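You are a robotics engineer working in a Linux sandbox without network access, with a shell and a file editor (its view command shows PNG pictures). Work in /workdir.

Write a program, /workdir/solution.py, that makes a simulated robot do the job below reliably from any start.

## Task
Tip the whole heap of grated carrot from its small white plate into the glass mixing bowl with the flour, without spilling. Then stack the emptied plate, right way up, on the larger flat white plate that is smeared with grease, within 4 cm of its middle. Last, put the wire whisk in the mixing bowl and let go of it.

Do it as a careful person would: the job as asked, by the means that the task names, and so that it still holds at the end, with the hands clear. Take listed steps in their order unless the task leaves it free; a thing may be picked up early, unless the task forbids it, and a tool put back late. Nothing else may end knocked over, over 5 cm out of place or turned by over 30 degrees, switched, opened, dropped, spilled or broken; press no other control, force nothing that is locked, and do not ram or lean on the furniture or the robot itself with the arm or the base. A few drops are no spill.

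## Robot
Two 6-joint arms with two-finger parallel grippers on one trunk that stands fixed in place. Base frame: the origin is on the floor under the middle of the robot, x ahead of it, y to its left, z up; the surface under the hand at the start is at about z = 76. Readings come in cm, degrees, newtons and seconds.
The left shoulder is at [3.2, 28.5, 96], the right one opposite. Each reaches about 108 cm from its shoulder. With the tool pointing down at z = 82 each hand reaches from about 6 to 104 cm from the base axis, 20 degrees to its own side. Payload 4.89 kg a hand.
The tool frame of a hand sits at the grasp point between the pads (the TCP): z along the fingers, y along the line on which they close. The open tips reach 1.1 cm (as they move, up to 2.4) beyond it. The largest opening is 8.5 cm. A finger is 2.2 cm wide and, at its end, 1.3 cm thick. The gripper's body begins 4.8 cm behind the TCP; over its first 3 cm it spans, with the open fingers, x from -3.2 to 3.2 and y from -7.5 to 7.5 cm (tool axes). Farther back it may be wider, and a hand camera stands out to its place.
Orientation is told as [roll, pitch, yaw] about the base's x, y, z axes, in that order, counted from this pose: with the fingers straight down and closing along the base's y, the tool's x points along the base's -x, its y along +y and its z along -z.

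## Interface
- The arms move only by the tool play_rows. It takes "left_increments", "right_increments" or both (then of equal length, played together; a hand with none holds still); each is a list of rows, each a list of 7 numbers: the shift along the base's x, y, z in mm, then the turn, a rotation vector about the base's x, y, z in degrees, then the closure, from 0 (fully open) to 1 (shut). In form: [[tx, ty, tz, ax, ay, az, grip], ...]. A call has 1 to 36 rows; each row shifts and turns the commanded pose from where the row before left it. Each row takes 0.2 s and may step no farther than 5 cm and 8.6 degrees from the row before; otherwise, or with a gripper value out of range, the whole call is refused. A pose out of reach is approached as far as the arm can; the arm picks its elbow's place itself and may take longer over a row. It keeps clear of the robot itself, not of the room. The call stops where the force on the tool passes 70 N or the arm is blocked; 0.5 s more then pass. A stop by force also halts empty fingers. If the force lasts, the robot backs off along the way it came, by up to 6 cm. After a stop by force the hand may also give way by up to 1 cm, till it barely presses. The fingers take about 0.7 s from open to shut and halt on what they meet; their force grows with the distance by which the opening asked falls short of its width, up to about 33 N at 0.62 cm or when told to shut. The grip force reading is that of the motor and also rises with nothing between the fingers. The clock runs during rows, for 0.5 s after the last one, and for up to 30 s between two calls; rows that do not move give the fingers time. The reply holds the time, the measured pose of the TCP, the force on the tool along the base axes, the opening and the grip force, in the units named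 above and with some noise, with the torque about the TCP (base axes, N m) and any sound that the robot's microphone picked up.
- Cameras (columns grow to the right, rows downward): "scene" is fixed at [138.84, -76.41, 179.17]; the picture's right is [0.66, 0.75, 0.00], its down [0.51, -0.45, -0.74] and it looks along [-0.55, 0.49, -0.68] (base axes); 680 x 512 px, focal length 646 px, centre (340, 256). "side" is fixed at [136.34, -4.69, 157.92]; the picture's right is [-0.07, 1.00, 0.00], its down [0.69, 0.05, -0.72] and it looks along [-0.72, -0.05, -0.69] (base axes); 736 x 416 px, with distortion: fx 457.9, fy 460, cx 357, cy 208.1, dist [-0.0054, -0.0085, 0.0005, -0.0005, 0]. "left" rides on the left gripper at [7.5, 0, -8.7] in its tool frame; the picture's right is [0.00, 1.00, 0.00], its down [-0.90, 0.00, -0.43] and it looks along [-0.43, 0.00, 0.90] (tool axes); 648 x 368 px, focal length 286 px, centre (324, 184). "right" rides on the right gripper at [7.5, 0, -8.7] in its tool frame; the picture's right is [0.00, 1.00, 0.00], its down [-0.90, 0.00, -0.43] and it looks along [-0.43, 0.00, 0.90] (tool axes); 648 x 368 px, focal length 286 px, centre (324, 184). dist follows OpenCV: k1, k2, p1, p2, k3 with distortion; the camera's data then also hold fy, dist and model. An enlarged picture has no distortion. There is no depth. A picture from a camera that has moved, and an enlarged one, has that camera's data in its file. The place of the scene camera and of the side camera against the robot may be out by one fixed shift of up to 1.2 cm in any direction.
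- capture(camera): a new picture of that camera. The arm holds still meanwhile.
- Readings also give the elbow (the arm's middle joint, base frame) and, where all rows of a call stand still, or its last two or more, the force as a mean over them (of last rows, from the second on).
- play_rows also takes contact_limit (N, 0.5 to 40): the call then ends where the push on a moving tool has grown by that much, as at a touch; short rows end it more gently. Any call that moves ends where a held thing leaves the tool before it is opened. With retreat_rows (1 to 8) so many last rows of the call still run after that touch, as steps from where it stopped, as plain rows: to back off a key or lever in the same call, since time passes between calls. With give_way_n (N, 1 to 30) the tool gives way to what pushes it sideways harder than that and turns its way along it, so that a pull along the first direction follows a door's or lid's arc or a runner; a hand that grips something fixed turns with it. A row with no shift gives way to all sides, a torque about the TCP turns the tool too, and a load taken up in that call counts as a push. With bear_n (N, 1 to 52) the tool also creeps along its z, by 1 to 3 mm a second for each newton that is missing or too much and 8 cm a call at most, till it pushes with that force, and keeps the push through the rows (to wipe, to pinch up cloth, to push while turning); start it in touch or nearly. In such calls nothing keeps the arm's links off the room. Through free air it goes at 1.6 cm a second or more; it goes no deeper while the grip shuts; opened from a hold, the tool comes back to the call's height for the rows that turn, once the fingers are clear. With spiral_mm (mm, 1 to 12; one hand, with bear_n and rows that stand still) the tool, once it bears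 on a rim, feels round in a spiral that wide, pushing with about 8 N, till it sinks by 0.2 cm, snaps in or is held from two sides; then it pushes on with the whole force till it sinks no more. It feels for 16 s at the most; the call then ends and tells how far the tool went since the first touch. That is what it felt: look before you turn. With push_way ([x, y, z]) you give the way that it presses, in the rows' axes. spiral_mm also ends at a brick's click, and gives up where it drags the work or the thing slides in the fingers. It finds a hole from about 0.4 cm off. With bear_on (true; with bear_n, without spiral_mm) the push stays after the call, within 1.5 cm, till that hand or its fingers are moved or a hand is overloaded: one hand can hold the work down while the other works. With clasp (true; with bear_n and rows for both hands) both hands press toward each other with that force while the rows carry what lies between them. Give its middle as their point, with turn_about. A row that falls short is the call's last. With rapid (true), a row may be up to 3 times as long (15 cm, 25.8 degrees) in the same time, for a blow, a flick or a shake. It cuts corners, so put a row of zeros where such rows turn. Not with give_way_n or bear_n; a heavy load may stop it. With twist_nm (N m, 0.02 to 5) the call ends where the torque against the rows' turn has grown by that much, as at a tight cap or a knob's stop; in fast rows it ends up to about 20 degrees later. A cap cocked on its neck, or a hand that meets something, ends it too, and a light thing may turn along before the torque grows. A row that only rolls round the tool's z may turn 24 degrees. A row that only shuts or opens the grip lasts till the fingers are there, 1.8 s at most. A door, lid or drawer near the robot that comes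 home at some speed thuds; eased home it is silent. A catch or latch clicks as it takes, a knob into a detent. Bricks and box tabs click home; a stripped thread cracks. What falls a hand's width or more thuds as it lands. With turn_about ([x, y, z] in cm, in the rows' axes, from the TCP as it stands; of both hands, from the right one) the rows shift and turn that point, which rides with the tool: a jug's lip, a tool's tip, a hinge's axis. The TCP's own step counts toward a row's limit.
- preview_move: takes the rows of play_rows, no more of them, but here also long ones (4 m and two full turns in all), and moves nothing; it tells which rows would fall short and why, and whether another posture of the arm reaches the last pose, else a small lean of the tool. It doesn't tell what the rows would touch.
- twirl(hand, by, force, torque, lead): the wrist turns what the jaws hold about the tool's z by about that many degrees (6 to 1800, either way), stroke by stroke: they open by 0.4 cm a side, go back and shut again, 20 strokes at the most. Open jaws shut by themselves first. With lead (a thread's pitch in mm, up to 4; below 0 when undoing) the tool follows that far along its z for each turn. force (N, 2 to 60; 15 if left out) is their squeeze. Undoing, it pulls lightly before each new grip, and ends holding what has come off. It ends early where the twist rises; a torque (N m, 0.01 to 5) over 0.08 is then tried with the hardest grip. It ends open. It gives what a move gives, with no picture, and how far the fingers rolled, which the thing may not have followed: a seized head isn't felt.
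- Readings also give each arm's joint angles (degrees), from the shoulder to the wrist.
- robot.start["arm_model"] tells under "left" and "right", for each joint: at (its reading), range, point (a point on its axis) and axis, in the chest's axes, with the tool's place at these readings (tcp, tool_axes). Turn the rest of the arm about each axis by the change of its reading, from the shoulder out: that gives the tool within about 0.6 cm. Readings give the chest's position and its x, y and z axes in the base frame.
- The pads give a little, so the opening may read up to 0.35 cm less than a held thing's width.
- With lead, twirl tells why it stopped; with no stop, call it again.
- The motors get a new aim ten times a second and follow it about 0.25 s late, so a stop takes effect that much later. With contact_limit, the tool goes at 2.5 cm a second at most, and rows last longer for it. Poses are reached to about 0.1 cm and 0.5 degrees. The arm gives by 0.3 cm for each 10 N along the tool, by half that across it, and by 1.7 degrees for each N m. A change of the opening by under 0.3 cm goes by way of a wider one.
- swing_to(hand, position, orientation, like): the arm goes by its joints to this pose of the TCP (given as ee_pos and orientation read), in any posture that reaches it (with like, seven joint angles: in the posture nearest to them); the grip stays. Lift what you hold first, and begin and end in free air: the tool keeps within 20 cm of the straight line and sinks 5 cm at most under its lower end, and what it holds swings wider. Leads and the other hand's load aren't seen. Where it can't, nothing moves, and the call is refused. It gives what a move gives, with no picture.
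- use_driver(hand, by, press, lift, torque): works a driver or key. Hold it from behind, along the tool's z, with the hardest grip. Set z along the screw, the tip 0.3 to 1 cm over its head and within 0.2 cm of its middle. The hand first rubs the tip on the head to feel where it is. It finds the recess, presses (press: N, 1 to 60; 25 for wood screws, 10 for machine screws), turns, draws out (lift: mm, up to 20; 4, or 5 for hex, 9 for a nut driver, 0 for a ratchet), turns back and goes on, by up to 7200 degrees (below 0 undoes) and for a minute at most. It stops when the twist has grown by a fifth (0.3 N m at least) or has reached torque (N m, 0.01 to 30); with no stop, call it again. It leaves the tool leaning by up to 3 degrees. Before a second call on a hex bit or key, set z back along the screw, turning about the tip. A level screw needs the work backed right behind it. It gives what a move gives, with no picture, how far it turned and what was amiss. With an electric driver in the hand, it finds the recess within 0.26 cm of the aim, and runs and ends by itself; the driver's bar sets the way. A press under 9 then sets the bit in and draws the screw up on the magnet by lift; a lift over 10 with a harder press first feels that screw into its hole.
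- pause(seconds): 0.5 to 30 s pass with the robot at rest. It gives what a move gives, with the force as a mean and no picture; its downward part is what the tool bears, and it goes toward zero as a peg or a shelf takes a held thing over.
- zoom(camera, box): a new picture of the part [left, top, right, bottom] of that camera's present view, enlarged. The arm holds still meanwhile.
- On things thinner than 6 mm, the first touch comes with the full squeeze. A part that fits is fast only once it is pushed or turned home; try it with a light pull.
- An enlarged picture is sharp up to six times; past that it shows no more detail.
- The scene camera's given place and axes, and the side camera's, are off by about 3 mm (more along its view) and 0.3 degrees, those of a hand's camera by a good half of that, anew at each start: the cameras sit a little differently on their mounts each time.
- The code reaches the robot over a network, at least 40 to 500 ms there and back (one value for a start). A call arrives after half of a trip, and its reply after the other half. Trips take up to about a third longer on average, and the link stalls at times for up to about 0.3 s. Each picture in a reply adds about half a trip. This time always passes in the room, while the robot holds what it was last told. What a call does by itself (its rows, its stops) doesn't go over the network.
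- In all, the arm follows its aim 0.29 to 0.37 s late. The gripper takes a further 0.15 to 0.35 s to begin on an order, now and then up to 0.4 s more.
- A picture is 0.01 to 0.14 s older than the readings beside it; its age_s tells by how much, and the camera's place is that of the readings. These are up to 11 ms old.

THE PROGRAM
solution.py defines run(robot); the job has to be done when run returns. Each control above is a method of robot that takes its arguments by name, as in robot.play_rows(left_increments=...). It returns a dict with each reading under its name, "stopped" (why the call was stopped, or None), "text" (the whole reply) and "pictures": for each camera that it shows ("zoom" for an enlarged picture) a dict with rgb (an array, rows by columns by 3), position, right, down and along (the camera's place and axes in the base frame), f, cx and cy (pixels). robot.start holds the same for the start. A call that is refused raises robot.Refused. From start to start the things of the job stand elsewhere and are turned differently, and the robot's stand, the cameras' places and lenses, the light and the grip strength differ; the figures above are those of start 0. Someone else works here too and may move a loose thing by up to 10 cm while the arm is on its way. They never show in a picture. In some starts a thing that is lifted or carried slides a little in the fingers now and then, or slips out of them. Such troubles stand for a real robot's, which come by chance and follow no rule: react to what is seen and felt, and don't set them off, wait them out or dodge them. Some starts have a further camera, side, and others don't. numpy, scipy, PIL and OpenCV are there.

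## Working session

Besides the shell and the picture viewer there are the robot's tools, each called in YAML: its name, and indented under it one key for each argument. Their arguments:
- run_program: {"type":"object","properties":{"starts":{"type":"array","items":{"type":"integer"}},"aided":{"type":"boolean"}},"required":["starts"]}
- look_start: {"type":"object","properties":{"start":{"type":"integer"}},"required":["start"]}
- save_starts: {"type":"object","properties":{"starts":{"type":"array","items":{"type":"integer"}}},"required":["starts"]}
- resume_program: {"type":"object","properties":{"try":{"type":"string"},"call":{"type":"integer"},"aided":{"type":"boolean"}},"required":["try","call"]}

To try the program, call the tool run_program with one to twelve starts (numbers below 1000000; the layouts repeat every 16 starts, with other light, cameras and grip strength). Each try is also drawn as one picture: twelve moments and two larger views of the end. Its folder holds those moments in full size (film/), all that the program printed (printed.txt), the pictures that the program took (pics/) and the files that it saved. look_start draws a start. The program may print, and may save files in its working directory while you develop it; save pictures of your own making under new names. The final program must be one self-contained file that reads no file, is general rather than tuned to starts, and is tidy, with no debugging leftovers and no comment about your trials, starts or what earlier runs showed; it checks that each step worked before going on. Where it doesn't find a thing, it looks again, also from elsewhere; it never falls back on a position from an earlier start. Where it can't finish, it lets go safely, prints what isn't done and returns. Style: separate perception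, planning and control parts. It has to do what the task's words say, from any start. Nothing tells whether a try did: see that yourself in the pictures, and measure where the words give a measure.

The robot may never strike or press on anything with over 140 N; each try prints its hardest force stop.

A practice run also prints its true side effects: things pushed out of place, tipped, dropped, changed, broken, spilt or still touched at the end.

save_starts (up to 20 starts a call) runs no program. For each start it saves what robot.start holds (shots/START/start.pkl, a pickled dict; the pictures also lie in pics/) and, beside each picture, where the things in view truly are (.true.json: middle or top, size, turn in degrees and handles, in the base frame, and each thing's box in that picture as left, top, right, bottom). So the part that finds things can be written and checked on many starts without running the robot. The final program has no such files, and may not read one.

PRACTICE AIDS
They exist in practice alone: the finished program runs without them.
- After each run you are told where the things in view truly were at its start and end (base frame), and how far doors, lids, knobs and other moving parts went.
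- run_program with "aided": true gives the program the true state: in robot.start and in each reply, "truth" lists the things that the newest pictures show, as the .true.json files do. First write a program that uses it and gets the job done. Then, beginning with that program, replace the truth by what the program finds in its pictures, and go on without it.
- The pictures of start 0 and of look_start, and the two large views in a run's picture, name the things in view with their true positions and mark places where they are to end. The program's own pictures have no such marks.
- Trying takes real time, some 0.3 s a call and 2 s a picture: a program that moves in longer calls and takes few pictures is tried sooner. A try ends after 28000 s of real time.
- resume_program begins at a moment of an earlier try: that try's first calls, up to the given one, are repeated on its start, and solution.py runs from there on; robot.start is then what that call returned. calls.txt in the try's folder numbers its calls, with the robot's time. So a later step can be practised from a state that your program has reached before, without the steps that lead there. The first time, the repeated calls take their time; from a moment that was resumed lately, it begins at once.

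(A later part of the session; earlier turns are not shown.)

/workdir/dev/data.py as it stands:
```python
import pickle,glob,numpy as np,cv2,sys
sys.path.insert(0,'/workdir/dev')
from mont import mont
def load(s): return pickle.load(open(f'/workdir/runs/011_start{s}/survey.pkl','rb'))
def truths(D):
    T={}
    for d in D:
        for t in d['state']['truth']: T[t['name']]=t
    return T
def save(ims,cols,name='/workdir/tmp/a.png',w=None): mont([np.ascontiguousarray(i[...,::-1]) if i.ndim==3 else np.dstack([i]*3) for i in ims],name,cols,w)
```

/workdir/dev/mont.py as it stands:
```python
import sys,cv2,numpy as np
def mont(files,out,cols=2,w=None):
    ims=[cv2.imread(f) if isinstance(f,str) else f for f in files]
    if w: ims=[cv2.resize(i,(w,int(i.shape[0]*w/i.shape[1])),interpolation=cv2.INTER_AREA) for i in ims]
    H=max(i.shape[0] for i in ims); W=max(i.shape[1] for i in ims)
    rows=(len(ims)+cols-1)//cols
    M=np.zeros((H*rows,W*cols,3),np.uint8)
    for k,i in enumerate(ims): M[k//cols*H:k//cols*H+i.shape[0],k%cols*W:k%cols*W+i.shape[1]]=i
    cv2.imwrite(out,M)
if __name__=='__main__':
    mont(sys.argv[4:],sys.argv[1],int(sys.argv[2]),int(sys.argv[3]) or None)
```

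View /workdir/tmp/a.png

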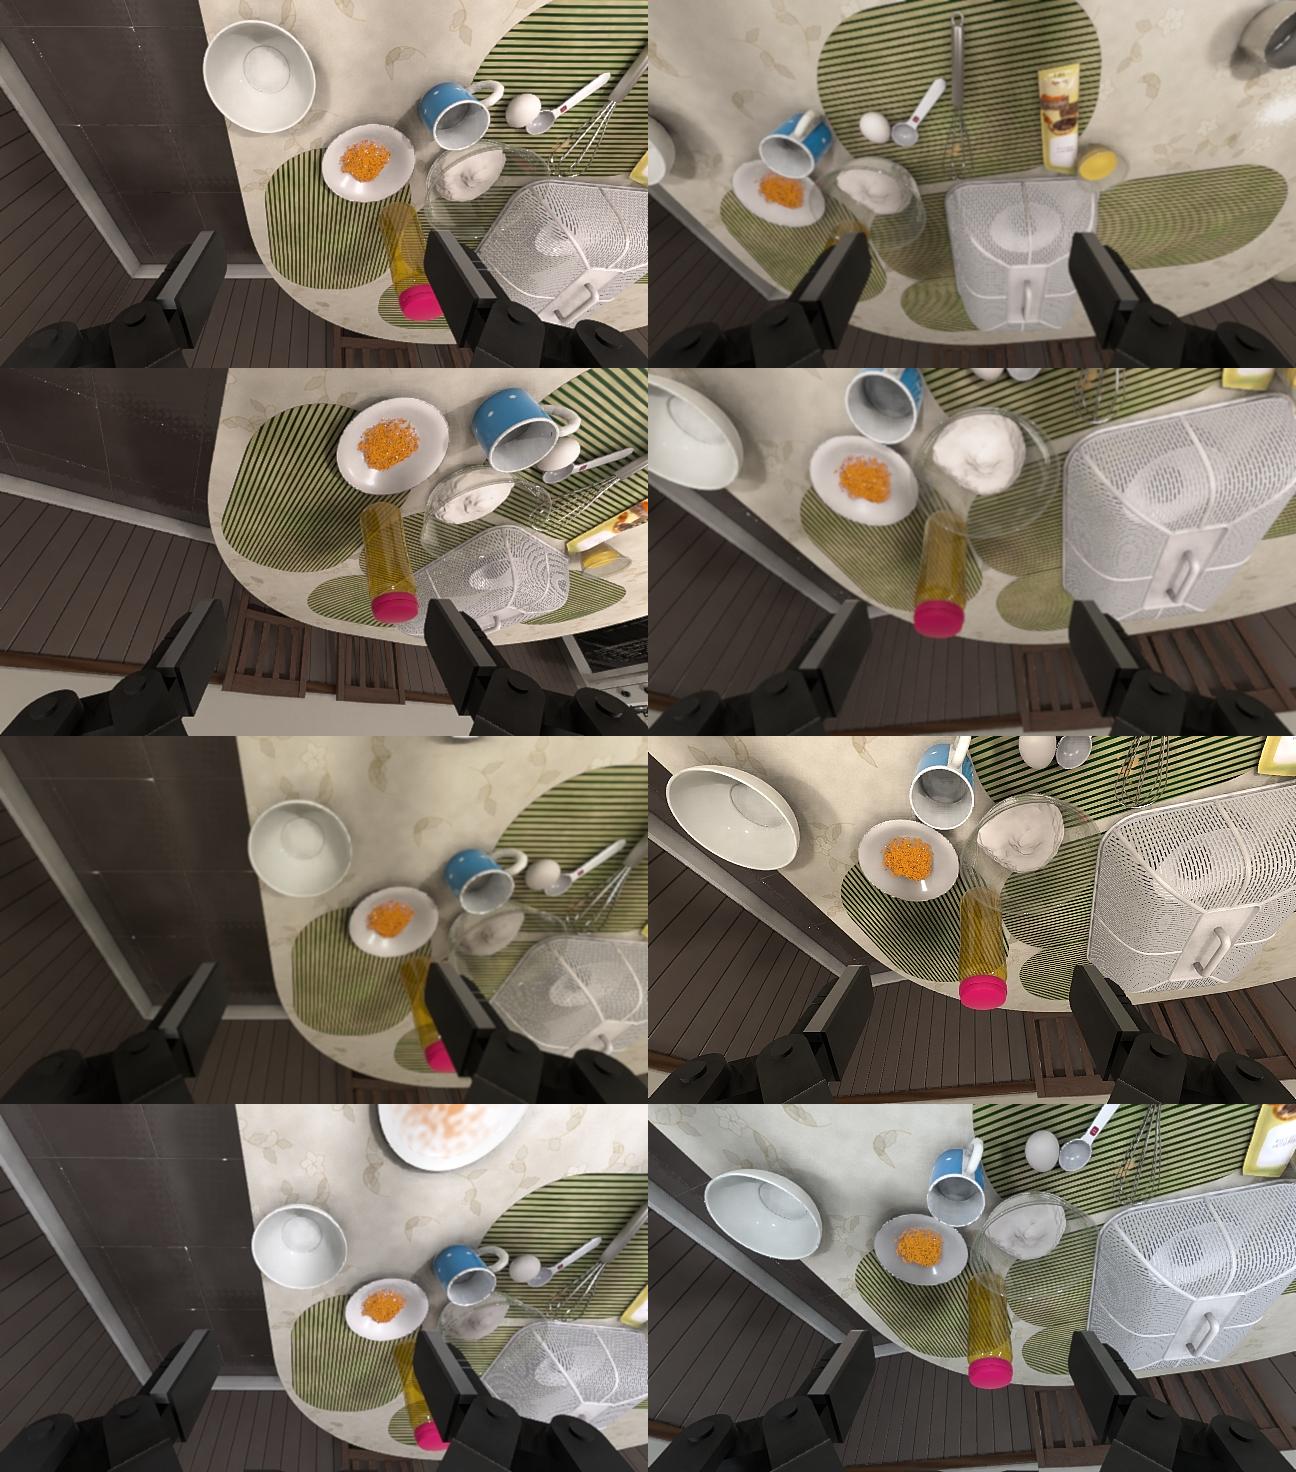

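```bash
cd /workdir; cat > dev/p1.py <<'EOF'
exec(open('/workdir/dev/base.py').read()); exec(open('/workdir/dev/data.py').read())
from scipy import fft, ndimage
import time
class View:
    def __init__(s,pic,hand):
        s.rgb=pic['rgb']; s.eye=np.array(pic['position'],float)
        s.K=np.array([[pic['f'],0,pic['cx']-.5],[0,pic['f'],pic['cy']-.5],[0,0,1]])@np.array([pic['right'],pic['down'],pic['along']])
        s.log=np.log(s.rgb.astype(np.float32)+12)
        s.clear=np.ones(s.rgb.shape[:2],np.uint8)
        if hand:
            s.clear[222:,:235]=0; s.clear[222:,415:]=0
    def plan(s,img,g,z,interp=cv2.INTER_LINEAR,border=cv2.BORDER_REPLICATE):
        x0,y0,res,nx,ny=g
        H=s.K@np.array([[0,res,x0-s.eye[0]],[res,0,y0-s.eye[1]],[0,0,z-s.eye[2]]])
        out=cv2.warpPerspective(img,H,(ny,nx),flags=interp|cv2.WARP_INVERSE_MAP,borderMode=border)
        return out,H
    def field(s,g,z,sig=0.8):
        im,H=s.plan(s.log,g,z)
        ok=s.plan(s.clear,g,z,cv2.INTER_NEAREST,cv2.BORDER_CONSTANT)[0]
        ok=ok*((H[2,0]*np.arange(g[4])[None]+H[2,1]*np.arange(g[3])[:,None]+H[2,2])>1)
        im=cv2.GaussianBlur(im,(0,0),sig)
        gx=cv2.Sobel(im,cv2.CV_32F,0,1,scale=1/8); gy=cv2.Sobel(im,cv2.CV_32F,1,0,scale=1/8)
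        one=np.ones((1,3),np.float32)/3
        a=cv2.transform(gx*gx,one); b=cv2.transform(gy*gy,one); c=cv2.transform(gx*gy,one)
        e=a+b; loc=cv2.GaussianBlur(e,(0,0),0.8/g[2])
        E=((a-b)+2j*c)/(0.5*e+loc+G0**2)
        return (E*ok).astype(np.complex64),ok.astype(np.float32)
G0=0.008
def ring(r,res,w=0.2):
    n=int(r/res)+4; x,y=np.mgrid[-n:n+1,-n:n+1]*res
    d=np.hypot(x,y)-r; k=np.exp(-.5*(d/w)**2); k/=k.sum()
    return k,np.arctan2(y,x)
def conv(im,k): return cv2.filter2D(np.ascontiguousarray(im,np.float32),-1,k.astype(np.float32),borderType=cv2.BORDER_CONSTANT)
def ringscore(E,W,r,res):
    k,a=ring(r,res)
    return (conv(E.real,k*np.cos(2*a))+conv(E.imag,k*np.sin(2*a)))/(conv(W,k)+0.7)
def peaks(S,g,n,d=3):
    S=S.copy(); out=[]
    for _ in range(n):
        i,j=np.unravel_index(S.argmax(),S.shape); out.append((round(g[0]+i*g[2],1),round(g[1]+j*g[2],1),round(float(S[i,j]),2)))
        m=int(d/g[2]); S[max(0,i-m):i+m,max(0,j-m):j+m]=-9
    return out
if __name__=='__main__':
  g=(25,-60,0.2,500,550)
  for s in [0,4,6,10,11,13,14,2]:
    D=load(s); T=truths(D); V=[View(d['pic'],True) for d in D[1:]]
    for name,r,z in [('plate',8.45,79.0),('used side plate',9.9,78),('glass mixing bowl',9.9,85)]:
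        F=[v.field(g,z) for v in V]; E=sum(f[0] for f in F); W=sum(f[1] for f in F)
        print(s,name[:5],T[name]['centre'][:2],peaks(ringscore(E,W,r,g[2]),g,3))
EOF
time python3 dev/p1.py
```

```text
0 plate [90.9, -26.7] [(np.float64(90.6), np.float64(-26.6), 0.59), (np.float64(76.6), np.float64(-44.4), 0.35), (np.float64(48.6), np.float64(-22.6), 0.26)]
0 used  [47.2, -23.0] [(np.float64(47.0), np.float64(-23.0), 0.52), (np.float64(92.6), np.float64(-27.2), 0.23), (np.float64(76.6), np.float64(-43.4), 0.21)]
0 glass [93.3, -7.5] [(np.float64(93.2), np.float64(-7.4), 0.27), (np.float64(119.2), np.float64(-55.6), 0.23), (np.float64(119.2), np.float64(-59.0), 0.19)]
4 plate [85.9, -16.8] [(np.float64(86.0), np.float64(-17.0), 0.62), (np.float64(71.6), np.float64(-34.4), 0.34), (np.float64(43.6), np.float64(-9.6), 0.28)]
4 used  [42.0, -9.3] [(np.float64(42.4), np.float64(-9.2), 0.52), (np.float64(88.0), np.float64(-16.6), 0.26), (np.float64(84.8), np.float64(-17.2), 0.21)]
4 glass [88.3, 2.5] [(np.float64(88.6), np.float64(2.2), 0.26), (np.float64(66.2), np.float64(-31.4), 0.24), (np.float64(118.2), np.float64(-55.6), 0.22)]
6 plate [95.9, -16.8] [(np.float64(95.6), np.float64(-17.6), 0.52), (np.float64(81.4), np.float64(-35.0), 0.32), (np.float64(59.4), np.float64(-13.0), 0.31)]
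6 used  [58.4, -12.9] [(np.float64(58.4), np.float64(-13.0), 0.57), (np.float64(97.6), np.float64(-18.4), 0.25), (np.float64(82.4), np.float64(-37.2), 0.23)]
6 glass [98.3, 2.5] [(np.float64(120.8), np.float64(-56.0), 0.2), (np.float64(121.0), np.float64(-49.2), 0.2), (np.float64(120.8), np.float64(-52.4), 0.2)]
10 plate [85.9, -21.7] [(np.float64(86.0), np.float64(-22.0), 0.7), (np.float64(71.8), np.float64(-39.6), 0.4), (np.float64(42.0), np.float64(-17.4), 0.27)]
10 used  [40.5, -16.9] [(np.float64(40.8), np.float64(-17.0), 0.56), (np.float64(88.0), np.float64(-22.2), 0.24), (np.float64(71.0), np.float64(-41.8), 0.23)]
10 glass [88.3, -2.5] [(np.float64(88.8), np.float64(-2.6), 0.3), (np.float64(66.4), np.float64(-36.2), 0.24), (np.float64(118.0), np.float64(-54.0), 0.21)]
11 plate [90.9, -26.7] [(np.float64(91.0), np.float64(-26.8), 0.73), (np.float64(76.6), np.float64(-44.6), 0.39), (np.float64(49.8), np.float64(-20.6), 0.27)]
11 used  [48.4, -21.0] [(np.float64(48.6), np.float64(-21.0), 0.65), (np.float64(93.0), np.float64(-27.2), 0.25), (np.float64(76.8), np.float64(-43.6), 0.23)]
11 glass [93.3, -7.5] [(np.float64(93.6), np.float64(-7.6), 0.31), (np.float64(46.2), np.float64(-21.6), 0.22), (np.float64(119.4), np.float64(-55.8), 0.21)]
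13 plate [90.9, -21.8] [(np.float64(90.4), np.float64(-21.8), 0.51), (np.float64(76.6), np.float64(-39.6), 0.36), (np.float64(53.4), np.float64(-20.4), 0.28)]
13 used  [52.3, -20.2] [(np.float64(52.2), np.float64(-20.2), 0.6), (np.float64(92.6), np.float64(-21.2), 0.22), (np.float64(75.4), np.float64(-38.2), 0.21)]
13 glass [93.3, -2.5] [(np.float64(93.0), np.float64(-2.8), 0.25), (np.float64(119.0), np.float64(-57.2), 0.21), (np.float64(66.0), np.float64(-53.4), 0.19)]
14 plate [90.9, -16.8] [(np.float64(90.8), np.float64(-16.8), 0.71), (np.float64(76.8), np.float64(-34.4), 0.34), (np.float64(52.0), np.float64(-11.6), 0.28)]
14 used  [50.6, -11.7] [(np.float64(50.6), np.float64(-11.8), 0.68), (np.float64(92.8), np.float64(-17.2), 0.26), (np.float64(75.2), np.float64(-34.2), 0.2)]
14 glass [93.3, 2.5] [(np.float64(93.4), np.float64(2.4), 0.25), (np.float64(119.2), np.float64(-55.2), 0.21), (np.float64(119.2), np.float64(-52.0), 0.2)]
2 plate [95.9, -26.8] [(np.float64(96.0), np.float64(-26.8), 0.62), (np.float64(81.8), np.float64(-44.8), 0.39), (np.float64(53.0), np.float64(-16.6), 0.29)]
2 used  [51.9, -17.1] [(np.float64(51.8), np.float64(-16.8), 0.59), (np.float64(97.8), np.float64(-27.6), 0.24), (np.float64(82.2), np.float64(-43.8), 0.23)]
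2 glass [98.3, -7.5] [(np.float64(98.0), np.float64(-7.2), 0.23), (np.float64(121.0), np.float64(-54.8), 0.2), (np.float64(117.6), np.float64(-58.2), 0.17)]
real	0m3.265s
user	0m3.617s
sys	0m0.151s
```

```bash
cd /workdir; cat > dev/p2.py <<'EOF'
__name__='x'; exec(open('/workdir/dev/p1.py').read())
ims=[]
for s in [0,6,10,13]:
    D=load(s); T=truths(D); V=[View(d['pic'],d['cam']!='scene') for d in D]
    c=T['glass mixing bowl']['centre']; g=(c[0]-13,c[1]-13,0.125,208,208)
    row=[V[i].plan(V[i].rgb,g,79)[0] for i in (0,3,4,5,6)]
    row.append(np.median([V[i].plan(V[i].rgb,g,79)[0] for i in (0,3,4,5,6)],0).astype(np.uint8))
    for r in row: cv2.circle(r,(104,104),int(6.5*8),(255,0,0),1)
    F=[v.field(g,85) for v in V[1:]]; E=sum(f[0] for f in F)/(sum(f[1] for f in F)+.5)
    x,y=np.mgrid[:208,:208]-104; a=np.arctan2(y,x)
    row.append(np.clip(128+200*(E*np.exp(-2j*a)).real,0,255).astype(np.uint8))
    ims+=row
save(ims,7)
EOF
python3 dev/p2.py
```

```text
(no output)
```

View /workdir/tmp/a.png

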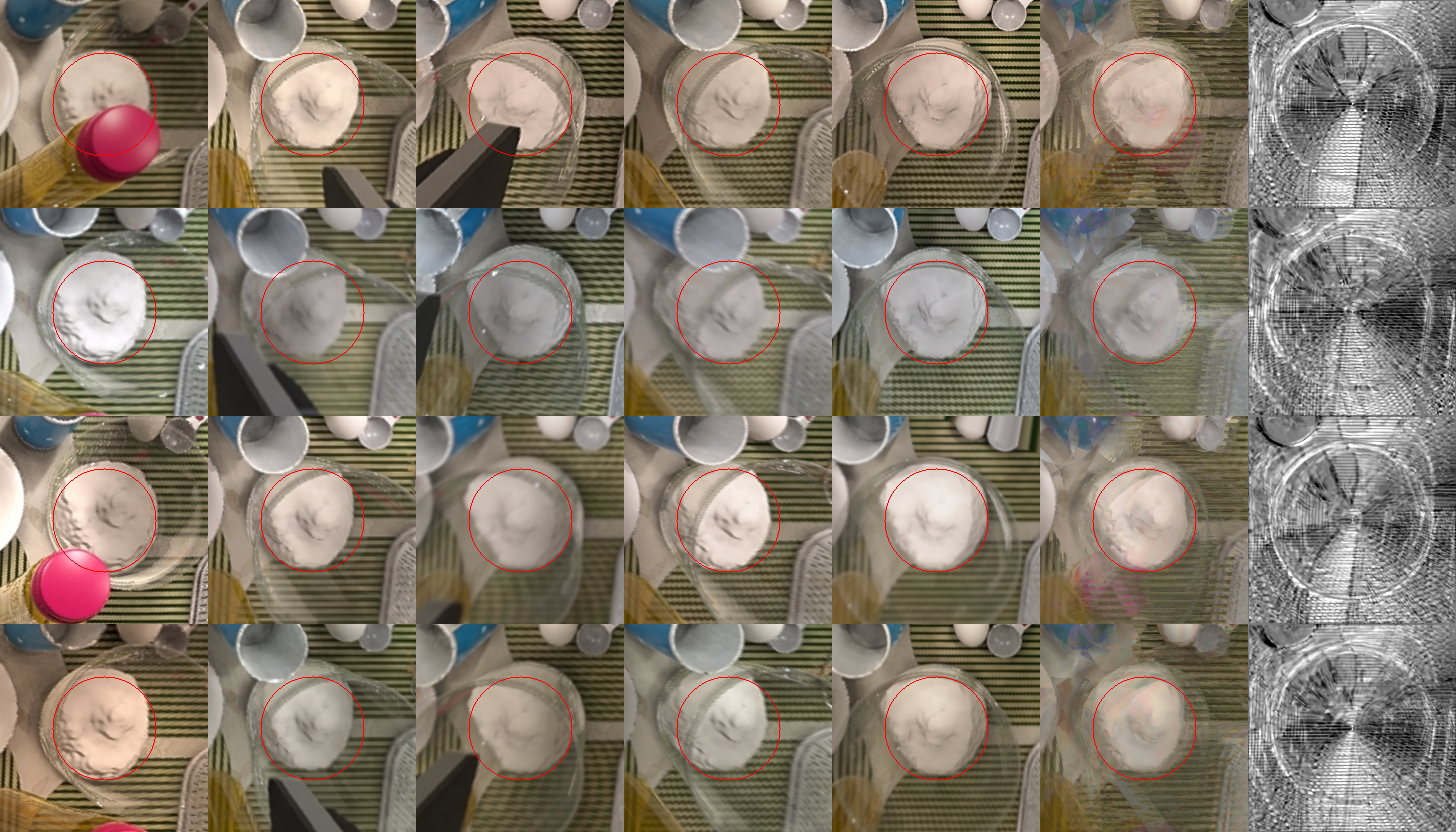

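```bash
cd /workdir; cat > dev/p3.py <<'EOF'
__name__='x'; exec(open('/workdir/dev/p1.py').read())
def ring2(r,res,w=0.2,w2=0.7):
    n=int((r+2)/res)+1; x,y=np.mgrid[-n:n+1,-n:n+1]*res
    d=np.hypot(x,y)-r; k=np.exp(-.5*(d/w)**2); k/=k.sum(); k2=np.exp(-.5*(d/w2)**2); k2/=k2.sum()
    return k,k-k2,np.arctan2(y,x)
def rs(E,W,r,res,w=0.2,w2=0.7):
    k,kk,a=ring2(r,res,w,w2)
    return (conv(E.real,kk*np.cos(2*a))+conv(E.imag,kk*np.sin(2*a)))/(conv(W,k)+0.7)
def pk(S,g,n,d=3): return [tuple(map(float,p)) for p in peaks(S,g,n,d)]
def chroma(v):
    L=v.log; lum=L.mean(2); ch=np.dstack([L[...,0]-L[...,1],L[...,2]-L[...,1]])
    m=(lum>np.percentile(lum[v.clear>0],60))&(v.rgb.max(2)<250)&(np.abs(ch[...,0]-.05)<.2)&(np.abs(ch[...,1]+.1)<.25)
    return ch-np.median(ch[m],0), lum-np.median(lum[m]), np.median(ch[m],0)
def disc(r,res,r0=0):
    n=int(r/res)+1; x,y=np.mgrid[-n:n+1,-n:n+1]*res; d=np.hypot(x,y); k=((d<=r)&(d>=r0)).astype(np.float32); return k/k.sum()
np.set_printoptions(precision=2,suppress=True)
g=(25,-60,0.2,500,550)
for s in [0,4,6,10,11,13,14,2]:
    D=load(s); T=truths(D); V=[View(d['pic'],True) for d in D[1:]]
    F=[v.field(g,85) for v in V]; E=sum(f[0] for f in F); W=sum(f[1] for f in F)
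    print(s,T['glass mixing bowl']['centre'][:2],pk(rs(E,W,9.95,g[2]),g,3))
    o=[]
    for v in (V[1-1],V[2],V[5]):
        ch,lum,wb=chroma(v); row=[wb]
        for n,z,r0,r in [('glass mixing bowl',78.5,0,4.5),('plate',77.5,0,3),('plate',78.5,6,7.5),('used side plate',77,0,5)]:
            c=T[n]['centre']; gg=(c[0]-10,c[1]-10,0.2,101,101); x,y=np.mgrid[-50:51,-50:51]*.2; m=(np.hypot(x,y)<r)&(np.hypot(x,y)>=r0)&(v.plan(v.clear,gg,z,cv2.INTER_NEAREST,cv2.BORDER_CONSTANT)[0]>0)
            if m.sum()>100: row.append(np.r_[v.plan(ch,gg,z)[0][m].mean(0),v.plan(lum,gg,z)[0][m].mean()])
            else: row.append('-')
        if s in(0,6,10,14): print('    ',*row)
EOF
time python3 dev/p3.py
```

```text
0 [93.3, -7.5] [(93.2, -7.4, 0.12), (119.2, -55.8, 0.1), (119.2, -59.0, 0.08)]
     [ 0.07 -0.11] [ 0.    0.02 -0.02] [ 0.4  -1.01 -0.69] [-0.01  0.05  0.02] [ 0.09 -0.1  -0.06]
     [ 0.09 -0.13] [0.01 0.04 0.04] [ 0.4  -1.07 -0.57] [-0.03  0.06  0.1 ] -
     [ 0.09 -0.08] [ 0.02 -0.   -0.01] [ 0.42 -1.17 -0.65] [ 0.01  0.01 -0.02] -
4 [88.3, 2.5] [(88.6, 2.2, 0.12), (118.2, -55.6, 0.08), (41.6, -3.8, 0.08)]
6 [98.3, 2.5] [(120.8, -56.0, 0.08), (120.8, -52.4, 0.07), (121.0, -49.2, 0.07)]
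     [ 0.03 -0.03] [ 0.01  0.02 -0.14] [ 0.38 -0.84 -0.66] [ 0.01  0.04 -0.03] [ 0.15 -0.13 -0.19]
     [ 0.03 -0.03] [ 0.02  0.01 -0.28] [ 0.38 -0.85 -0.55] [0.   0.04 0.01] [ 0.1  -0.08  0.08]
     [-0.01  0.  ] [ 0.02  0.01 -0.05] [ 0.41 -1.13 -0.63] [ 0.01  0.01 -0.19] -
10 [88.3, -2.5] [(88.8, -2.6, 0.13), (61.2, -53.6, 0.09), (118.0, -54.0, 0.08)]
     [ 0.06 -0.08] - [ 0.39 -0.89 -0.68] [-0.    0.04 -0.02] [ 0.14 -0.13 -0.18]
     [ 0.07 -0.08] [0.01 0.03 0.05] [ 0.4  -1.02 -0.57] [-0.    0.05  0.05] -
     [ 0.05 -0.03] [ 0.   -0.    0.17] [ 0.4  -0.98 -0.57] [ 0.01 -0.    0.02] -
11 [93.3, -7.5] [(93.6, -7.6, 0.14), (119.4, -55.8, 0.08), (26.8, -26.8, 0.08)]
13 [93.3, -2.5] [(93.2, -2.6, 0.09), (119.2, -57.4, 0.09), (66.0, -53.4, 0.08)]
14 [93.3, 2.5] [(93.4, 2.4, 0.12), (119.4, -55.4, 0.08), (123.0, 7.4, 0.08)]
     [ 0.06 -0.13] - [ 0.41 -0.93 -0.7 ] [ 0.    0.05 -0.05] [ 0.15 -0.13 -0.19]
     [ 0.06 -0.13] [ 0.02  0.01 -0.22] [ 0.41 -1.01 -0.58] [-0.    0.05  0.01] -
     [ 0.06 -0.08] [ 0.02 -0.   -0.03] [ 0.43 -1.2  -0.66] [ 0.01  0.01 -0.07] -
2 [98.3, -7.5] [(98.2, -7.2, 0.08), (121.0, -54.8, 0.07), (105.8, 41.4, 0.07)]
real	0m1.817s
user	0m1.995s
sys	0m0.109s
```

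```bash
mkdir -p /workdir/src; cd /workdir; cat > src/a_head.py <<'EOF'
"""Tip the grated carrot into the mixing bowl, stack its plate, put the whisk in the bowl.

Lengths are in cm and angles in degrees, in the robot's base frame. A pose is a 4 x 4 matrix.
The file has four parts: geometry, perception, planning and control.
"""
from dataclasses import dataclass, replace
from itertools import product

import cv2
import numpy as np
from scipy import fft
from scipy.optimize import least_squares, minimize
from scipy.spatial.transform import Rotation

# ======================================================================================
# Geometry: the things of the job, poses and the arms
# ======================================================================================

TABLE = 76.0
X, Y, UP = np.eye(3)


@dataclass(frozen=True)
class Round:
    """An upright round thing, told by its rim: middle, height over the floor, radius."""
    x: float
    y: float
    z: float
    radius: float

    @property
    def middle(self):
        return np.array([self.x, self.y, self.z])

    def distance(self, other):
        return float(np.hypot(self.x - other.x, self.y - other.y))

    def at(self, point):
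        return replace(self, x=float(point[0]), y=float(point[1]))


DISH = Round(0, 0, TABLE + 3.05, 8.45)      # the carrot's small plate
PLATTER = Round(0, 0, TABLE + 2.0, 9.9)     # the greasy plate
BOWL = Round(0, 0, TABLE + 9.0, 9.95)       # the glass mixing bowl
DISH_DEPTH, DISH_FOOT, DISH_SLOPE = 3.0, 4.4, 30.0
STACK_RISE = 0.55                           # thickness of the greasy plate's floor
BOWL_INSIDE = 8.3                           # radius of the bowl's wall at half its height

# The whisk's frame lies in the middle of its handle, with x towards the wires.
HANDLE_LENGTH, HANDLE_RADIUS = 10.6, 0.92
WHISK_TIP, WHISK_BULB, BULB_RADIUS = 19.9, 16.4, 2.9
WHISK_RISE, HANDLE_HEIGHT = 5.0, TABLE + 1.5    # as it lies, propped up by its wires

OPENING = 8.5
TIP_REACH = 2.4                             # of the shut fingers, beyond the TCP
TOOL_DOWN = np.diag([-1.0, 1.0, -1.0, 1.0])


def shift(vector):
    pose = np.eye(4)
    pose[:3, 3] = vector
    return pose


def turn(axis, angle):
    pose = np.eye(4)
    pose[:3, :3] = Rotation.from_rotvec(np.radians(angle) * np.asarray(axis, float)).as_matrix()
    return pose


def heading(azimuth):
    return np.array([np.cos(np.radians(azimuth)), np.sin(np.radians(azimuth)), 0.0])


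def azimuth_of(vector):
    return float(np.degrees(np.arctan2(vector[1], vector[0])))


def place_of(pose):
    return pose[..., :3, 3]


def carry(poses, points):
    """Points of a frame, told in the base frame for one pose or for a stack of them."""
    return points @ np.swapaxes(poses[..., :3, :3], -1, -2) + poses[..., None, :3, 3]


def step_between(a, b):
    """The shift and the rotation vector, both in base axes, that lead from a to b."""
    spin = Rotation.from_matrix(b[:3, :3] @ a[:3, :3].T).as_rotvec(degrees=True)
    return place_of(b) - place_of(a), spin


def densify(poses, step=2.0, angle=5.0):
    """A path through the poses whose steps are no longer than the given ones."""
    path = [poses[0]]
    for a, b in zip(poses, poses[1:]):
        move, spin = step_between(a, b)
        count = max(1, int(np.ceil(max(np.linalg.norm(move) / step, np.linalg.norm(spin) / angle))))
        share = np.arange(1, count + 1)[:, None] / count
        part = np.tile(np.eye(4), (count, 1, 1))
        part[:, :3, :3] = Rotation.from_rotvec(share * spin, degrees=True).as_matrix() @ a[:3, :3]
        part[:, :3, 3] = place_of(a) + share * move
        path.extend(part)
    return np.array(path)


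def circle(radius, count=72):
    angle = np.linspace(0, 2 * np.pi, count, endpoint=False)
    return radius * np.stack([np.cos(angle), np.sin(angle), 0 * angle], axis=1)


def balls(points, radius):
    points = np.atleast_2d(np.asarray(points, float))
    return np.column_stack([points, np.full(len(points), radius)])


def gripper_balls(width):
    """Spheres (x, y, z, radius) that cover the gripper, its camera and the wrist."""
    half, back = width / 2, 1.3 * (width / OPENING) ** 2
    fingers = [[0, side * y, z - back, radius] for side in (-1, 1) for y, z, radius in (
        (half + 0.6, 1.4, 1.3), (half + 0.6, -0.6, 1.4), (half + 2.2, -2.7, 1.9),
        (5.3 + width / 9, -6.8, 1.9))]
    body = [[0, 0, -4.5, 2.8], [0, 0, -7.5, 3.8], [0, 0, -11.5, 4.0], [0, 0, -16, 4.1],
            [0, 0, -21, 4.2], [0, 0, -26, 4.3], [8.0, 0, -9.8, 2.4], [5.0, 0, -11, 1.5]]
    return np.array(fingers + body)


DISH_BALLS = np.vstack([balls(circle(DISH.radius - 0.2, 24), 0.3),
                        balls(circle(6.4, 16) - 1.1 * UP, 0.4),
                        balls(circle(DISH_FOOT, 12) - (DISH_DEPTH - 0.3) * UP, 0.3)])
WHISK_BALLS = np.vstack([balls(np.outer([-6, -3, 0, 3, 6], X), 1.1), balls(10 * X, 1.7),
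                         balls(np.outer([13.5, 17], X), BULB_RADIUS)])


class Kinematics:
    """Closed-form joint angles and link places of one arm, from the robot's arm model."""

    def __init__(self, start, side):
        model = start["arm_model"][side]
        point, axis = np.array(model["point"]), np.array(model["axis"])
        self.mirror = np.array([1.0, -1.0 if side == "left" else 1.0, 1.0])
        self.base = point[0] + np.array(start["chest position"])
        self.limits = np.delete(np.array(model["range"]), 2, axis=0)
        self.upper = np.linalg.norm(np.cross(point[3] - point[1], axis[1]))
        self.fore = np.linalg.norm(np.cross(point[4] - point[3], axis[1]))
        self.offset = abs((point[5] - point[0]) @ axis[1])
        self.wrist = abs((point[6] - point[5]) @ axis[5])
        self.tool = abs((np.array(model["tcp"]) - point[5]) @ axis[6])

    def solve(self, poses, wrist_over):
        """Joint angles, their least distance from a limit or singularity, and link spheres.

        With wrist_over the wrist hangs over a level tool and so stays clear of the table.
        """
        tool_x, tool_z = poses[:, :3, 0] * self.mirror, poses[:, :3, 2] * self.mirror
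        centre = (place_of(poses) - self.base) * self.mirror - self.tool * tool_z
        span = np.hypot(centre[:, 0], centre[:, 1])
        q1 = np.arctan2(centre[:, 1], centre[:, 0]) - np.arcsin(np.minimum(1, self.offset / span))
        out = np.stack([np.cos(q1), np.sin(q1), 0 * q1], axis=1)
        across = np.cross(UP, out)
        q5 = np.arccos(np.clip((tool_z * across).sum(1), -1, 1)) * (-1 if wrist_over else 1)
        sign = np.sign(q5)
        slant = np.arctan2(-sign * tool_z[:, 2], sign * (tool_z * out).sum(1))
        link = np.sin(slant)[:, None] * out + np.cos(slant)[:, None] * UP
        joint = centre - self.wrist * link - self.offset * across
        far, high = (joint * out).sum(1), joint[:, 2]
        bend = (far ** 2 + high ** 2 - self.upper ** 2 - self.fore ** 2) / (2 * self.upper * self.fore)
        q3 = np.arccos(np.clip(bend, -1, 1))
        q2 = np.arctan2(far, high) - np.arctan2(self.fore * np.sin(q3),
                                                self.upper + self.fore * np.cos(q3))
        q6 = np.arctan2((np.cross(-link, tool_x) * tool_z).sum(1), -(link * tool_x).sum(1))
        joints = np.degrees(np.stack([q1, q2, q3, np.pi / 2 + q2 + q3 - slant, q5, q6], axis=1))
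        wrap = self.limits[3].mean() - 180
        joints[:, 3] = (joints[:, 3] - wrap) % 360 + wrap
        slack = np.minimum(joints - self.limits[:, 0], self.limits[:, 1] - joints).min(axis=1)
        slack = np.minimum.reduce([slack, np.abs(joints[:, 4]) - 8, 172 - np.abs(joints[:, 4]),
                                   (joints[:, 2] - 12) * 0.7, (span - 22) * 3])
        slack = np.where(bend > 1, slack - 100 * (bend - 1), slack)
        elbow = self.upper * (np.sin(q2)[:, None] * out + np.cos(q2)[:, None] * UP)
        links = [centre - reach * link for reach in (5.0, 10.0, 13.0)]
        links += [joint + reach * across for reach in (8.0, 3.0, -2.0)]
        links += [joint + share * (elbow - joint) for share in np.arange(1, 7) / 6]
        return joints, slack, np.stack(links, axis=1) * self.mirror + self.base


LINK_RADIUS = 4.5

EOF
cat > src/c_plan.py <<'EOF'

# ======================================================================================
# Planning: poses and paths that are in reach and keep clear of the other things
# ======================================================================================

PINCH_DEPTH, PINCH_GAP = 1.9, 1.4       # how far the pads go over the dish's rim; their opening
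CARRY_HEIGHT = BOWL.z + 5.8             # of the dish's rim, so that its foot clears the bowl
FULL_TILT = 120.0
SHAKE = 4.5
WHISK_GAP = 4.2
WHISK_PITCH = 19.0                      # steep enough to slide home against the bowl's wall


class Reach:
    """Rates paths of one hand, with its load, among the things on the table."""

    def __init__(self, arm, wrist_over, things, width=0.5, load=None):
        self.arm, self.wrist_over, self.things = arm, wrist_over, list(things)
        self.balls = gripper_balls(width)
        if load is not None:
            grip, body = load
            self.balls = np.vstack([self.balls, np.column_stack([carry(grip, body[:, :3]), body[:, 3]])])

    def measure(self, path):
        """The least clearance (cm) and the least joint slack (degrees) along the path."""
        joints, slack, links = self.arm.solve(path, self.wrist_over)
        if len(path) > 1 and np.abs(np.diff(joints, axis=0)).max() > 60:
            return 0.0, -60.0
        points = np.concatenate([carry(path, self.balls[:, :3]), links], axis=1)
        radii = np.concatenate([self.balls[:, 3], np.full(links.shape[1], LINK_RADIUS)])
        clearance = links[..., 2].min() - LINK_RADIUS - TABLE
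        for thing in self.things:
            aside = np.hypot(points[..., 0] - thing.x, points[..., 1] - thing.y) - thing.radius
            over = points[..., 2] - thing.z
            gap = np.where((aside > 0) & (over > 0), np.hypot(aside, over), np.maximum(aside, over))
            clearance = min(clearance, (gap - radii).min())
        return float(clearance), float(slack.min())

    def merit(self, path, room=3.5):
        """Up to 1 for a path with room to spare; under 0 for one that would hit or fall short."""
        clearance, slack = self.measure(path)
        return min(1.0, clearance / room, (slack - 2) / 16)

    def route(self, start, goal):
        """The best of the straight way and some detours upwards and towards the shoulder."""
        half = densify([start, goal], step=1e9, angle=1e9)
        move, spin = step_between(*half)
        middle = shift(place_of(start) + move / 2) @ turn(spin / 2, 1) @ shift(-place_of(start)) @ start
        inward = -heading(azimuth_of(place_of(middle) - self.arm.base))
        top = max(start[2, 3], goal[2, 3])
        ways = [(0.0, [start, goal])]
        for back, rise in product((0, 6, 12, 20), (0, 6, 14)):
            cost = 0.02 + 0.004 * (back + rise)
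            ways.append((cost, [start, shift(back * inward + rise * UP) @ middle, goal]))
            over = [shift(back * inward + (top + rise - end[2, 3]) * UP) @ end for end in (start, goal)]
            ways.append((cost + 0.03, [start, *over, goal]))
        return best_of((self.merit(densify(way, 3, 8), 2.0), cost, way) for cost, way in ways)


def best_of(options):
    """Of (merit, cost, plan) the plan with the most merit less its cost; None if none works."""
    working = [(merit - cost, index, plan) for index, (merit, cost, plan) in enumerate(options)
               if merit > 0]
    return max(working)[2] if working else None


def looking_pose(target, azimuth, off_vertical, distance):
    """A tool pose that shows the target in the free part of the hand camera's picture."""
    tool = turn(UP, azimuth) @ turn(Y, 14 - off_vertical) @ TOOL_DOWN
    sight = (turn(UP, azimuth) @ turn(Y, -off_vertical))[:3, :3] @ -UP
    return shift(np.asarray(target) - distance * sight) @ tool @ shift([-7.5, 0, 8.7])


def rim_pinch(camera_side):
    """The tool's pose in the dish's frame: pads along the wall, at the dish's -x side."""
    along = turn(Y, DISH_SLOPE)[:3, 0]
    pose = shift(-DISH.radius * X + (PINCH_DEPTH - TIP_REACH) * along)
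    pose[:3, :3] = np.column_stack([camera_side * Y, np.cross(along, camera_side * Y), along])
    return pose


def level_dish(middle, azimuth):
    return shift(middle) @ turn(UP, azimuth)


@dataclass
class Pinch:
    """Tool poses on the way to the dish's rim, and the dish's pose in the tool's frame."""
    hover: np.ndarray
    ready: np.ndarray
    grasp: np.ndarray
    grip: np.ndarray


def plan_pinch(arm, dish, bowl, things):
    """Choose where to pinch the rim, and on which side the camera leaves room to pour."""
    reach = Reach(arm, True, things, PINCH_GAP)
    outward = azimuth_of(dish.middle - arm.base)
    options = []
    for side in (-1, 1):
        grip = np.linalg.inv(rim_pinch(side))
        pour_merit = 1.0 if bowl is None else max(
            option[0] - option[1] for option in pour_options(arm, grip, bowl, things))
        for aside in np.arange(-90, 91, 3.0):
            grasp = level_dish(dish.middle, outward + aside) @ rim_pinch(side)
            ready = grasp @ shift(-4.0 * UP)
            hover = shift(14 * UP - 2 * heading(outward + aside)) @ ready
            merit = reach.merit(densify([hover, ready, grasp, shift(12 * UP) @ grasp], 3), 3.0)
            options.append((min(merit, pour_merit), abs(aside) / 400 + (1 - merit) / 5,
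                            Pinch(hover, ready, grasp, grip)))
    return best_of(options)


@dataclass
class Pour:
    """The dish tips about its lip, which stays just short of the bowl's middle."""
    bowl: Round
    grip: np.ndarray
    lip: float          # the lip's angle on the dish, from the side opposite the fingers
    azimuth: float      # the way the carrot slides, at the first and at the last tilt
    swing: float

    def dish(self, tilt):
        azimuth = self.azimuth + self.swing * np.clip((tilt - 20) / (FULL_TILT - 20), 0, 1)
        short = np.interp(tilt, (0, 80, FULL_TILT), (2.0, 2.0, 3.0))
        height = np.interp(tilt, (0, 25, 60, FULL_TILT),
                           (CARRY_HEIGHT, self.bowl.z + 3.0, self.bowl.z, self.bowl.z - 0.3))
        lip = [self.bowl.x, self.bowl.y, height] - short * heading(azimuth)
        return level_dish(lip, azimuth) @ turn(Y, tilt) @ shift(-DISH.radius * X) @ turn(UP, -self.lip)

    def path(self, first, last, step=4.0):
        tilts = np.linspace(first, last, 1 + max(1, int(np.ceil(abs(last - first) / step))))
        return np.array([self.dish(tilt) for tilt in tilts]) @ np.linalg.inv(self.grip)


def pour_options(arm, grip, bowl, things):
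    """Ways to tip the dish sideways, with the camera's side up, as (merit, cost, pour)."""
    others = [thing for thing in things if thing.distance(bowl) > 3]
    loaded = Reach(arm, True, others, load=(grip, DISH_BALLS))
    bare = Reach(arm, True, [bowl])
    camera_side = np.sign(np.linalg.inv(grip)[1, 0])
    outward = azimuth_of(bowl.middle - arm.base)
    for lip, aside, swing in product((55, 65, 75, 85), range(-50, 41, 10), (-30, -15, 0, 15, 30)):
        pour = Pour(bowl, grip, -camera_side * lip, outward + aside - camera_side * lip, swing)
        path = pour.path(0, FULL_TILT, 15)
        path = np.concatenate([path, [shift(SHAKE * UP) @ path[-1]]])
        merit = min(loaded.merit(path), bare.merit(path, 2.0))
        yield merit, (lip - 55) / 300 + abs(swing) / 300 + abs(aside) / 1000, pour


@dataclass
class SetDown:
    """Tool poses for setting the dish down, and the level way in which the hand leaves."""
    hover: np.ndarray
    rest: np.ndarray
    away: np.ndarray


def plan_set_down(arm, grip, middle, things, now):
    """Set the dish down with its rim at middle, its far side a little lower than the fingers."""
    loaded = Reach(arm, True, things, load=(grip, DISH_BALLS))
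    bare = Reach(arm, True, things, 2.5)
    tool = np.linalg.inv(grip)
    fingers = azimuth_of(-place_of(tool))
    present = azimuth_of(now[:3, 2])
    options = []
    for azimuth in np.arange(-60, 140, 5.0):
        foot = level_dish(middle - DISH_DEPTH * UP, azimuth) @ shift(DISH_FOOT * X) @ turn(Y, 5)
        rest = foot @ shift(DISH_DEPTH * UP - DISH_FOOT * X) @ turn(UP, -fingers) @ tool
        away = -heading(azimuth_of(rest[:3, 2]))
        hover, clear = shift(13 * UP) @ rest, shift(4 * away + UP) @ rest
        merit = min(loaded.merit(densify([hover, shift(UP) @ rest], 3)),
                    bare.merit(densify([rest, clear, shift(14 * UP) @ clear], 3), 2.5))
        options.append((merit, abs(azimuth - present) / 600, SetDown(hover, rest, away)))
    return best_of(options)


@dataclass
class Pick:
    """Tool poses on the way to the whisk's handle, and the whisk's pose in the tool's frame."""
    hover: np.ndarray
    ready: np.ndarray
    grasp: np.ndarray
    grip: np.ndarray


def plan_pick(arm, whisk, bowl, things):
    """Grip the handle across, leaning so that the hand stands upright over the bowl later."""
    reach = Reach(arm, False, things, WHISK_GAP)
    azimuth = azimuth_of(whisk[:3, 0])
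    options = []
    for lean, flip, along in product((28, 20, 10, 0, -15), (0, 180), (-0.8, -2.5)):
        tips = carry(whisk, np.array([[along, 0, -0.95]]))[0]
        grasp = (shift(tips) @ turn(UP, azimuth) @ turn(Y, -lean) @ TOOL_DOWN @ turn(UP, flip)
                 @ shift((0.1 - TIP_REACH) * UP))
        grasp = shift(1.1 * abs(np.sin(np.radians(lean))) * 0.6 * UP) @ grasp
        ready = grasp @ shift(-5.0 * UP)
        pick = Pick(shift(12 * UP) @ ready, ready, grasp, np.linalg.inv(grasp) @ whisk)
        merit = reach.merit(densify([pick.hover, ready, grasp, shift(15 * UP) @ grasp], 3), 2.0)
        if merit > 0:
            merit = min(merit, max(option[0] for option in lay_options(arm, pick.grip, bowl, things)))
        options.append((merit, abs(lean - 28) / 200 + flip / 1000 + abs(along) / 30, pick))
    return best_of(options)


@dataclass
class Lay:
    """Tool poses over the bowl: high up, and with the handle on the rim, short of the wall."""
    hover: np.ndarray
    rest: np.ndarray
    ahead: np.ndarray


def lay_options(arm, grip, bowl, things):
    """Ways to lean the whisk across the bowl's middle, as (merit, cost, lay)."""
    others = [thing for thing in things if thing.distance(bowl) > 3]
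    reach = Reach(arm, False, others, WHISK_GAP, load=(grip, WHISK_BALLS))
    outward = azimuth_of(bowl.middle - arm.base)
    to_tip = (bowl.radius - 0.4 + BOWL_INSIDE) / np.cos(np.radians(WHISK_PITCH)) - 1.6
    for aside in np.arange(-60, 61, 5.0):
        rim = bowl.middle - (bowl.radius - 0.4) * heading(outward + aside)
        whisk = (level_dish(rim, outward + aside) @ turn(Y, WHISK_PITCH)
                 @ shift([to_tip - WHISK_TIP, 0, HANDLE_RADIUS]))
        rest = whisk @ np.linalg.inv(grip)
        lay = Lay(shift(10 * UP) @ rest, rest, whisk[:3, 0])
        home = shift(3 * lay.ahead) @ rest
        merit = reach.merit(densify([lay.hover, rest, home, shift(9 * UP) @ home], 3), 3.0)
        yield merit, abs(aside) / 400, lay

EOF
cat > dev/t1.py <<'EOF'
import pickle,time
for f in ('a_head','c_plan'): exec(open(f'/workdir/src/{f}.py').read())
np.set_printoptions(precision=1,suppress=True)
st=pickle.load(open('/workdir/shots/0/start.pkl','rb')); R=Kinematics(st,'right'); L=Kinematics(st,'left')
print(R.upper,R.fore,R.offset,R.wrist,R.tool,L.upper,L.fore,L.offset,L.wrist,L.tool)
for dx,dy in product((-5,0,5),(-5,0,5)):
    o=lambda x,y,z,r: Round(x+dx,y+dy,z,r)
    dish=o(90.9,-21.7,79.05,8.45); bowl=o(93.3,-2.5,85,9.95); plat=o(47,-12,78,9.9)
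    things=[bowl,plat,o(77.7,-10.2,84.7,4.0),o(74.5,-38.5,82.8,7.5),o(105.2,-13.9,98.2,4.3)]
    t=time.time(); out=[]
    for side in (-1,1):
        m,c,p=max(pour_options(R,np.linalg.inv(rim_pinch(side)),bowl,things),key=lambda o:o[0]-o[1])
        out.append(f'side {side}: m {m:.2f} lip {p.lip:.0f} az {p.azimuth:.0f} sw {p.swing}')
    P=plan_pinch(R,dish,bowl,things)
    S=plan_set_down(R,P.grip,plat.middle+1.6*UP,[t for t in things if t is not plat],P.grasp)
    wh=shift([72.9+dx,17.5+dy,HANDLE_HEIGHT])@turn(UP,-11)@turn(Y,-5); K=plan_pick(L,wh,bowl,things)
    m,c,l=max(lay_options(L,K.grip,bowl,things),key=lambda o:o[0]-o[1])
    print(dx,dy,*out,'| pinch az %.0f side %d'%(azimuth_of(P.grasp[:3,2]),np.sign(P.grasp[1,0])),np.array(Reach(R,True,things,1.4).measure(densify([P.hover,P.ready,P.grasp]))),'set az %.0f'%azimuth_of(-S.away),'pick',place_of(K.grasp),'lay %.2f %.0f'%(m,azimuth_of(l.ahead)),place_of(l.rest),'%.1fs'%(time.time()-t))
EOF
python3 dev/t1.py
```

```text
42.5050505845103 39.201649021517774 13.405707000000001 9.999448 24.201984000000003 42.49959233275581 39.20333570552675 13.399595999999999 9.997848999999999 24.2
-5 -5 side -1: m 0.42 lip 65 az 68 sw 30 side 1: m 1.00 lip -65 az -72 sw 0 | pinch az 11 side 1 [ 2.3 58.4] set az -5 pick [66.1 12.8 78.8] lay 0.99 -21 [76.3 -2.9 88.7] 0.9s
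-5 0 side -1: m 0.34 lip 75 az 71 sw 30 side 1: m 1.00 lip -65 az -69 sw 0 | pinch az 11 side 1 [ 2.2 56.9] set az 0 pick [66.1 17.8 78.8] lay 1.00 -18 [76.1  1.6 88.7] 0.9s
-5 5 side -1: m 0.25 lip 75 az 73 sw 30 side 1: m 1.00 lip -75 az -67 sw 0 | pinch az 12 side 1 [ 2.1 54.8] set az 10 pick [66.1 22.8 78.8] lay 1.00 -21 [76.3  7.  88.7] 1.0s
0 -5 side -1: m 0.39 lip 75 az 67 sw 30 side 1: m 1.00 lip -75 az -73 sw 0 | pinch az 10 side 1 [ 2.2 51.5] set az -5 pick [69.5 13.2 78.7] lay 0.39 -30 [80.7 -0.4 89.2] 0.9s
0 0 side -1: m 0.15 lip 85 az 79 sw 15 side 1: m 1.00 lip -75 az -61 sw 0 | pinch az 10 side 1 [ 2.2 49.9] set az 5 pick [69.5 18.2 78.7] lay 0.92 -22 [79.9  2.9 89.2] 0.9s
0 5 side -1: m 0.06 lip 85 az 82 sw 15 side 1: m 1.00 lip -75 az -58 sw 0 | pinch az 11 side 1 [ 2.3 47.7] set az 10 pick [71.1 22.8 78.8] lay 1.00 -19 [81.2  6.8 88.7] 0.9sTraceback (most recent call last):
  File "/workdir/dev/t1.py", line 17, in <module>
    m,c,l=max(lay_options(L,K.grip,bowl,things),key=lambda o:o[0]-o[1])
                            ^^^^^^
AttributeError: 'NoneType' object has no attribute 'grip'
```

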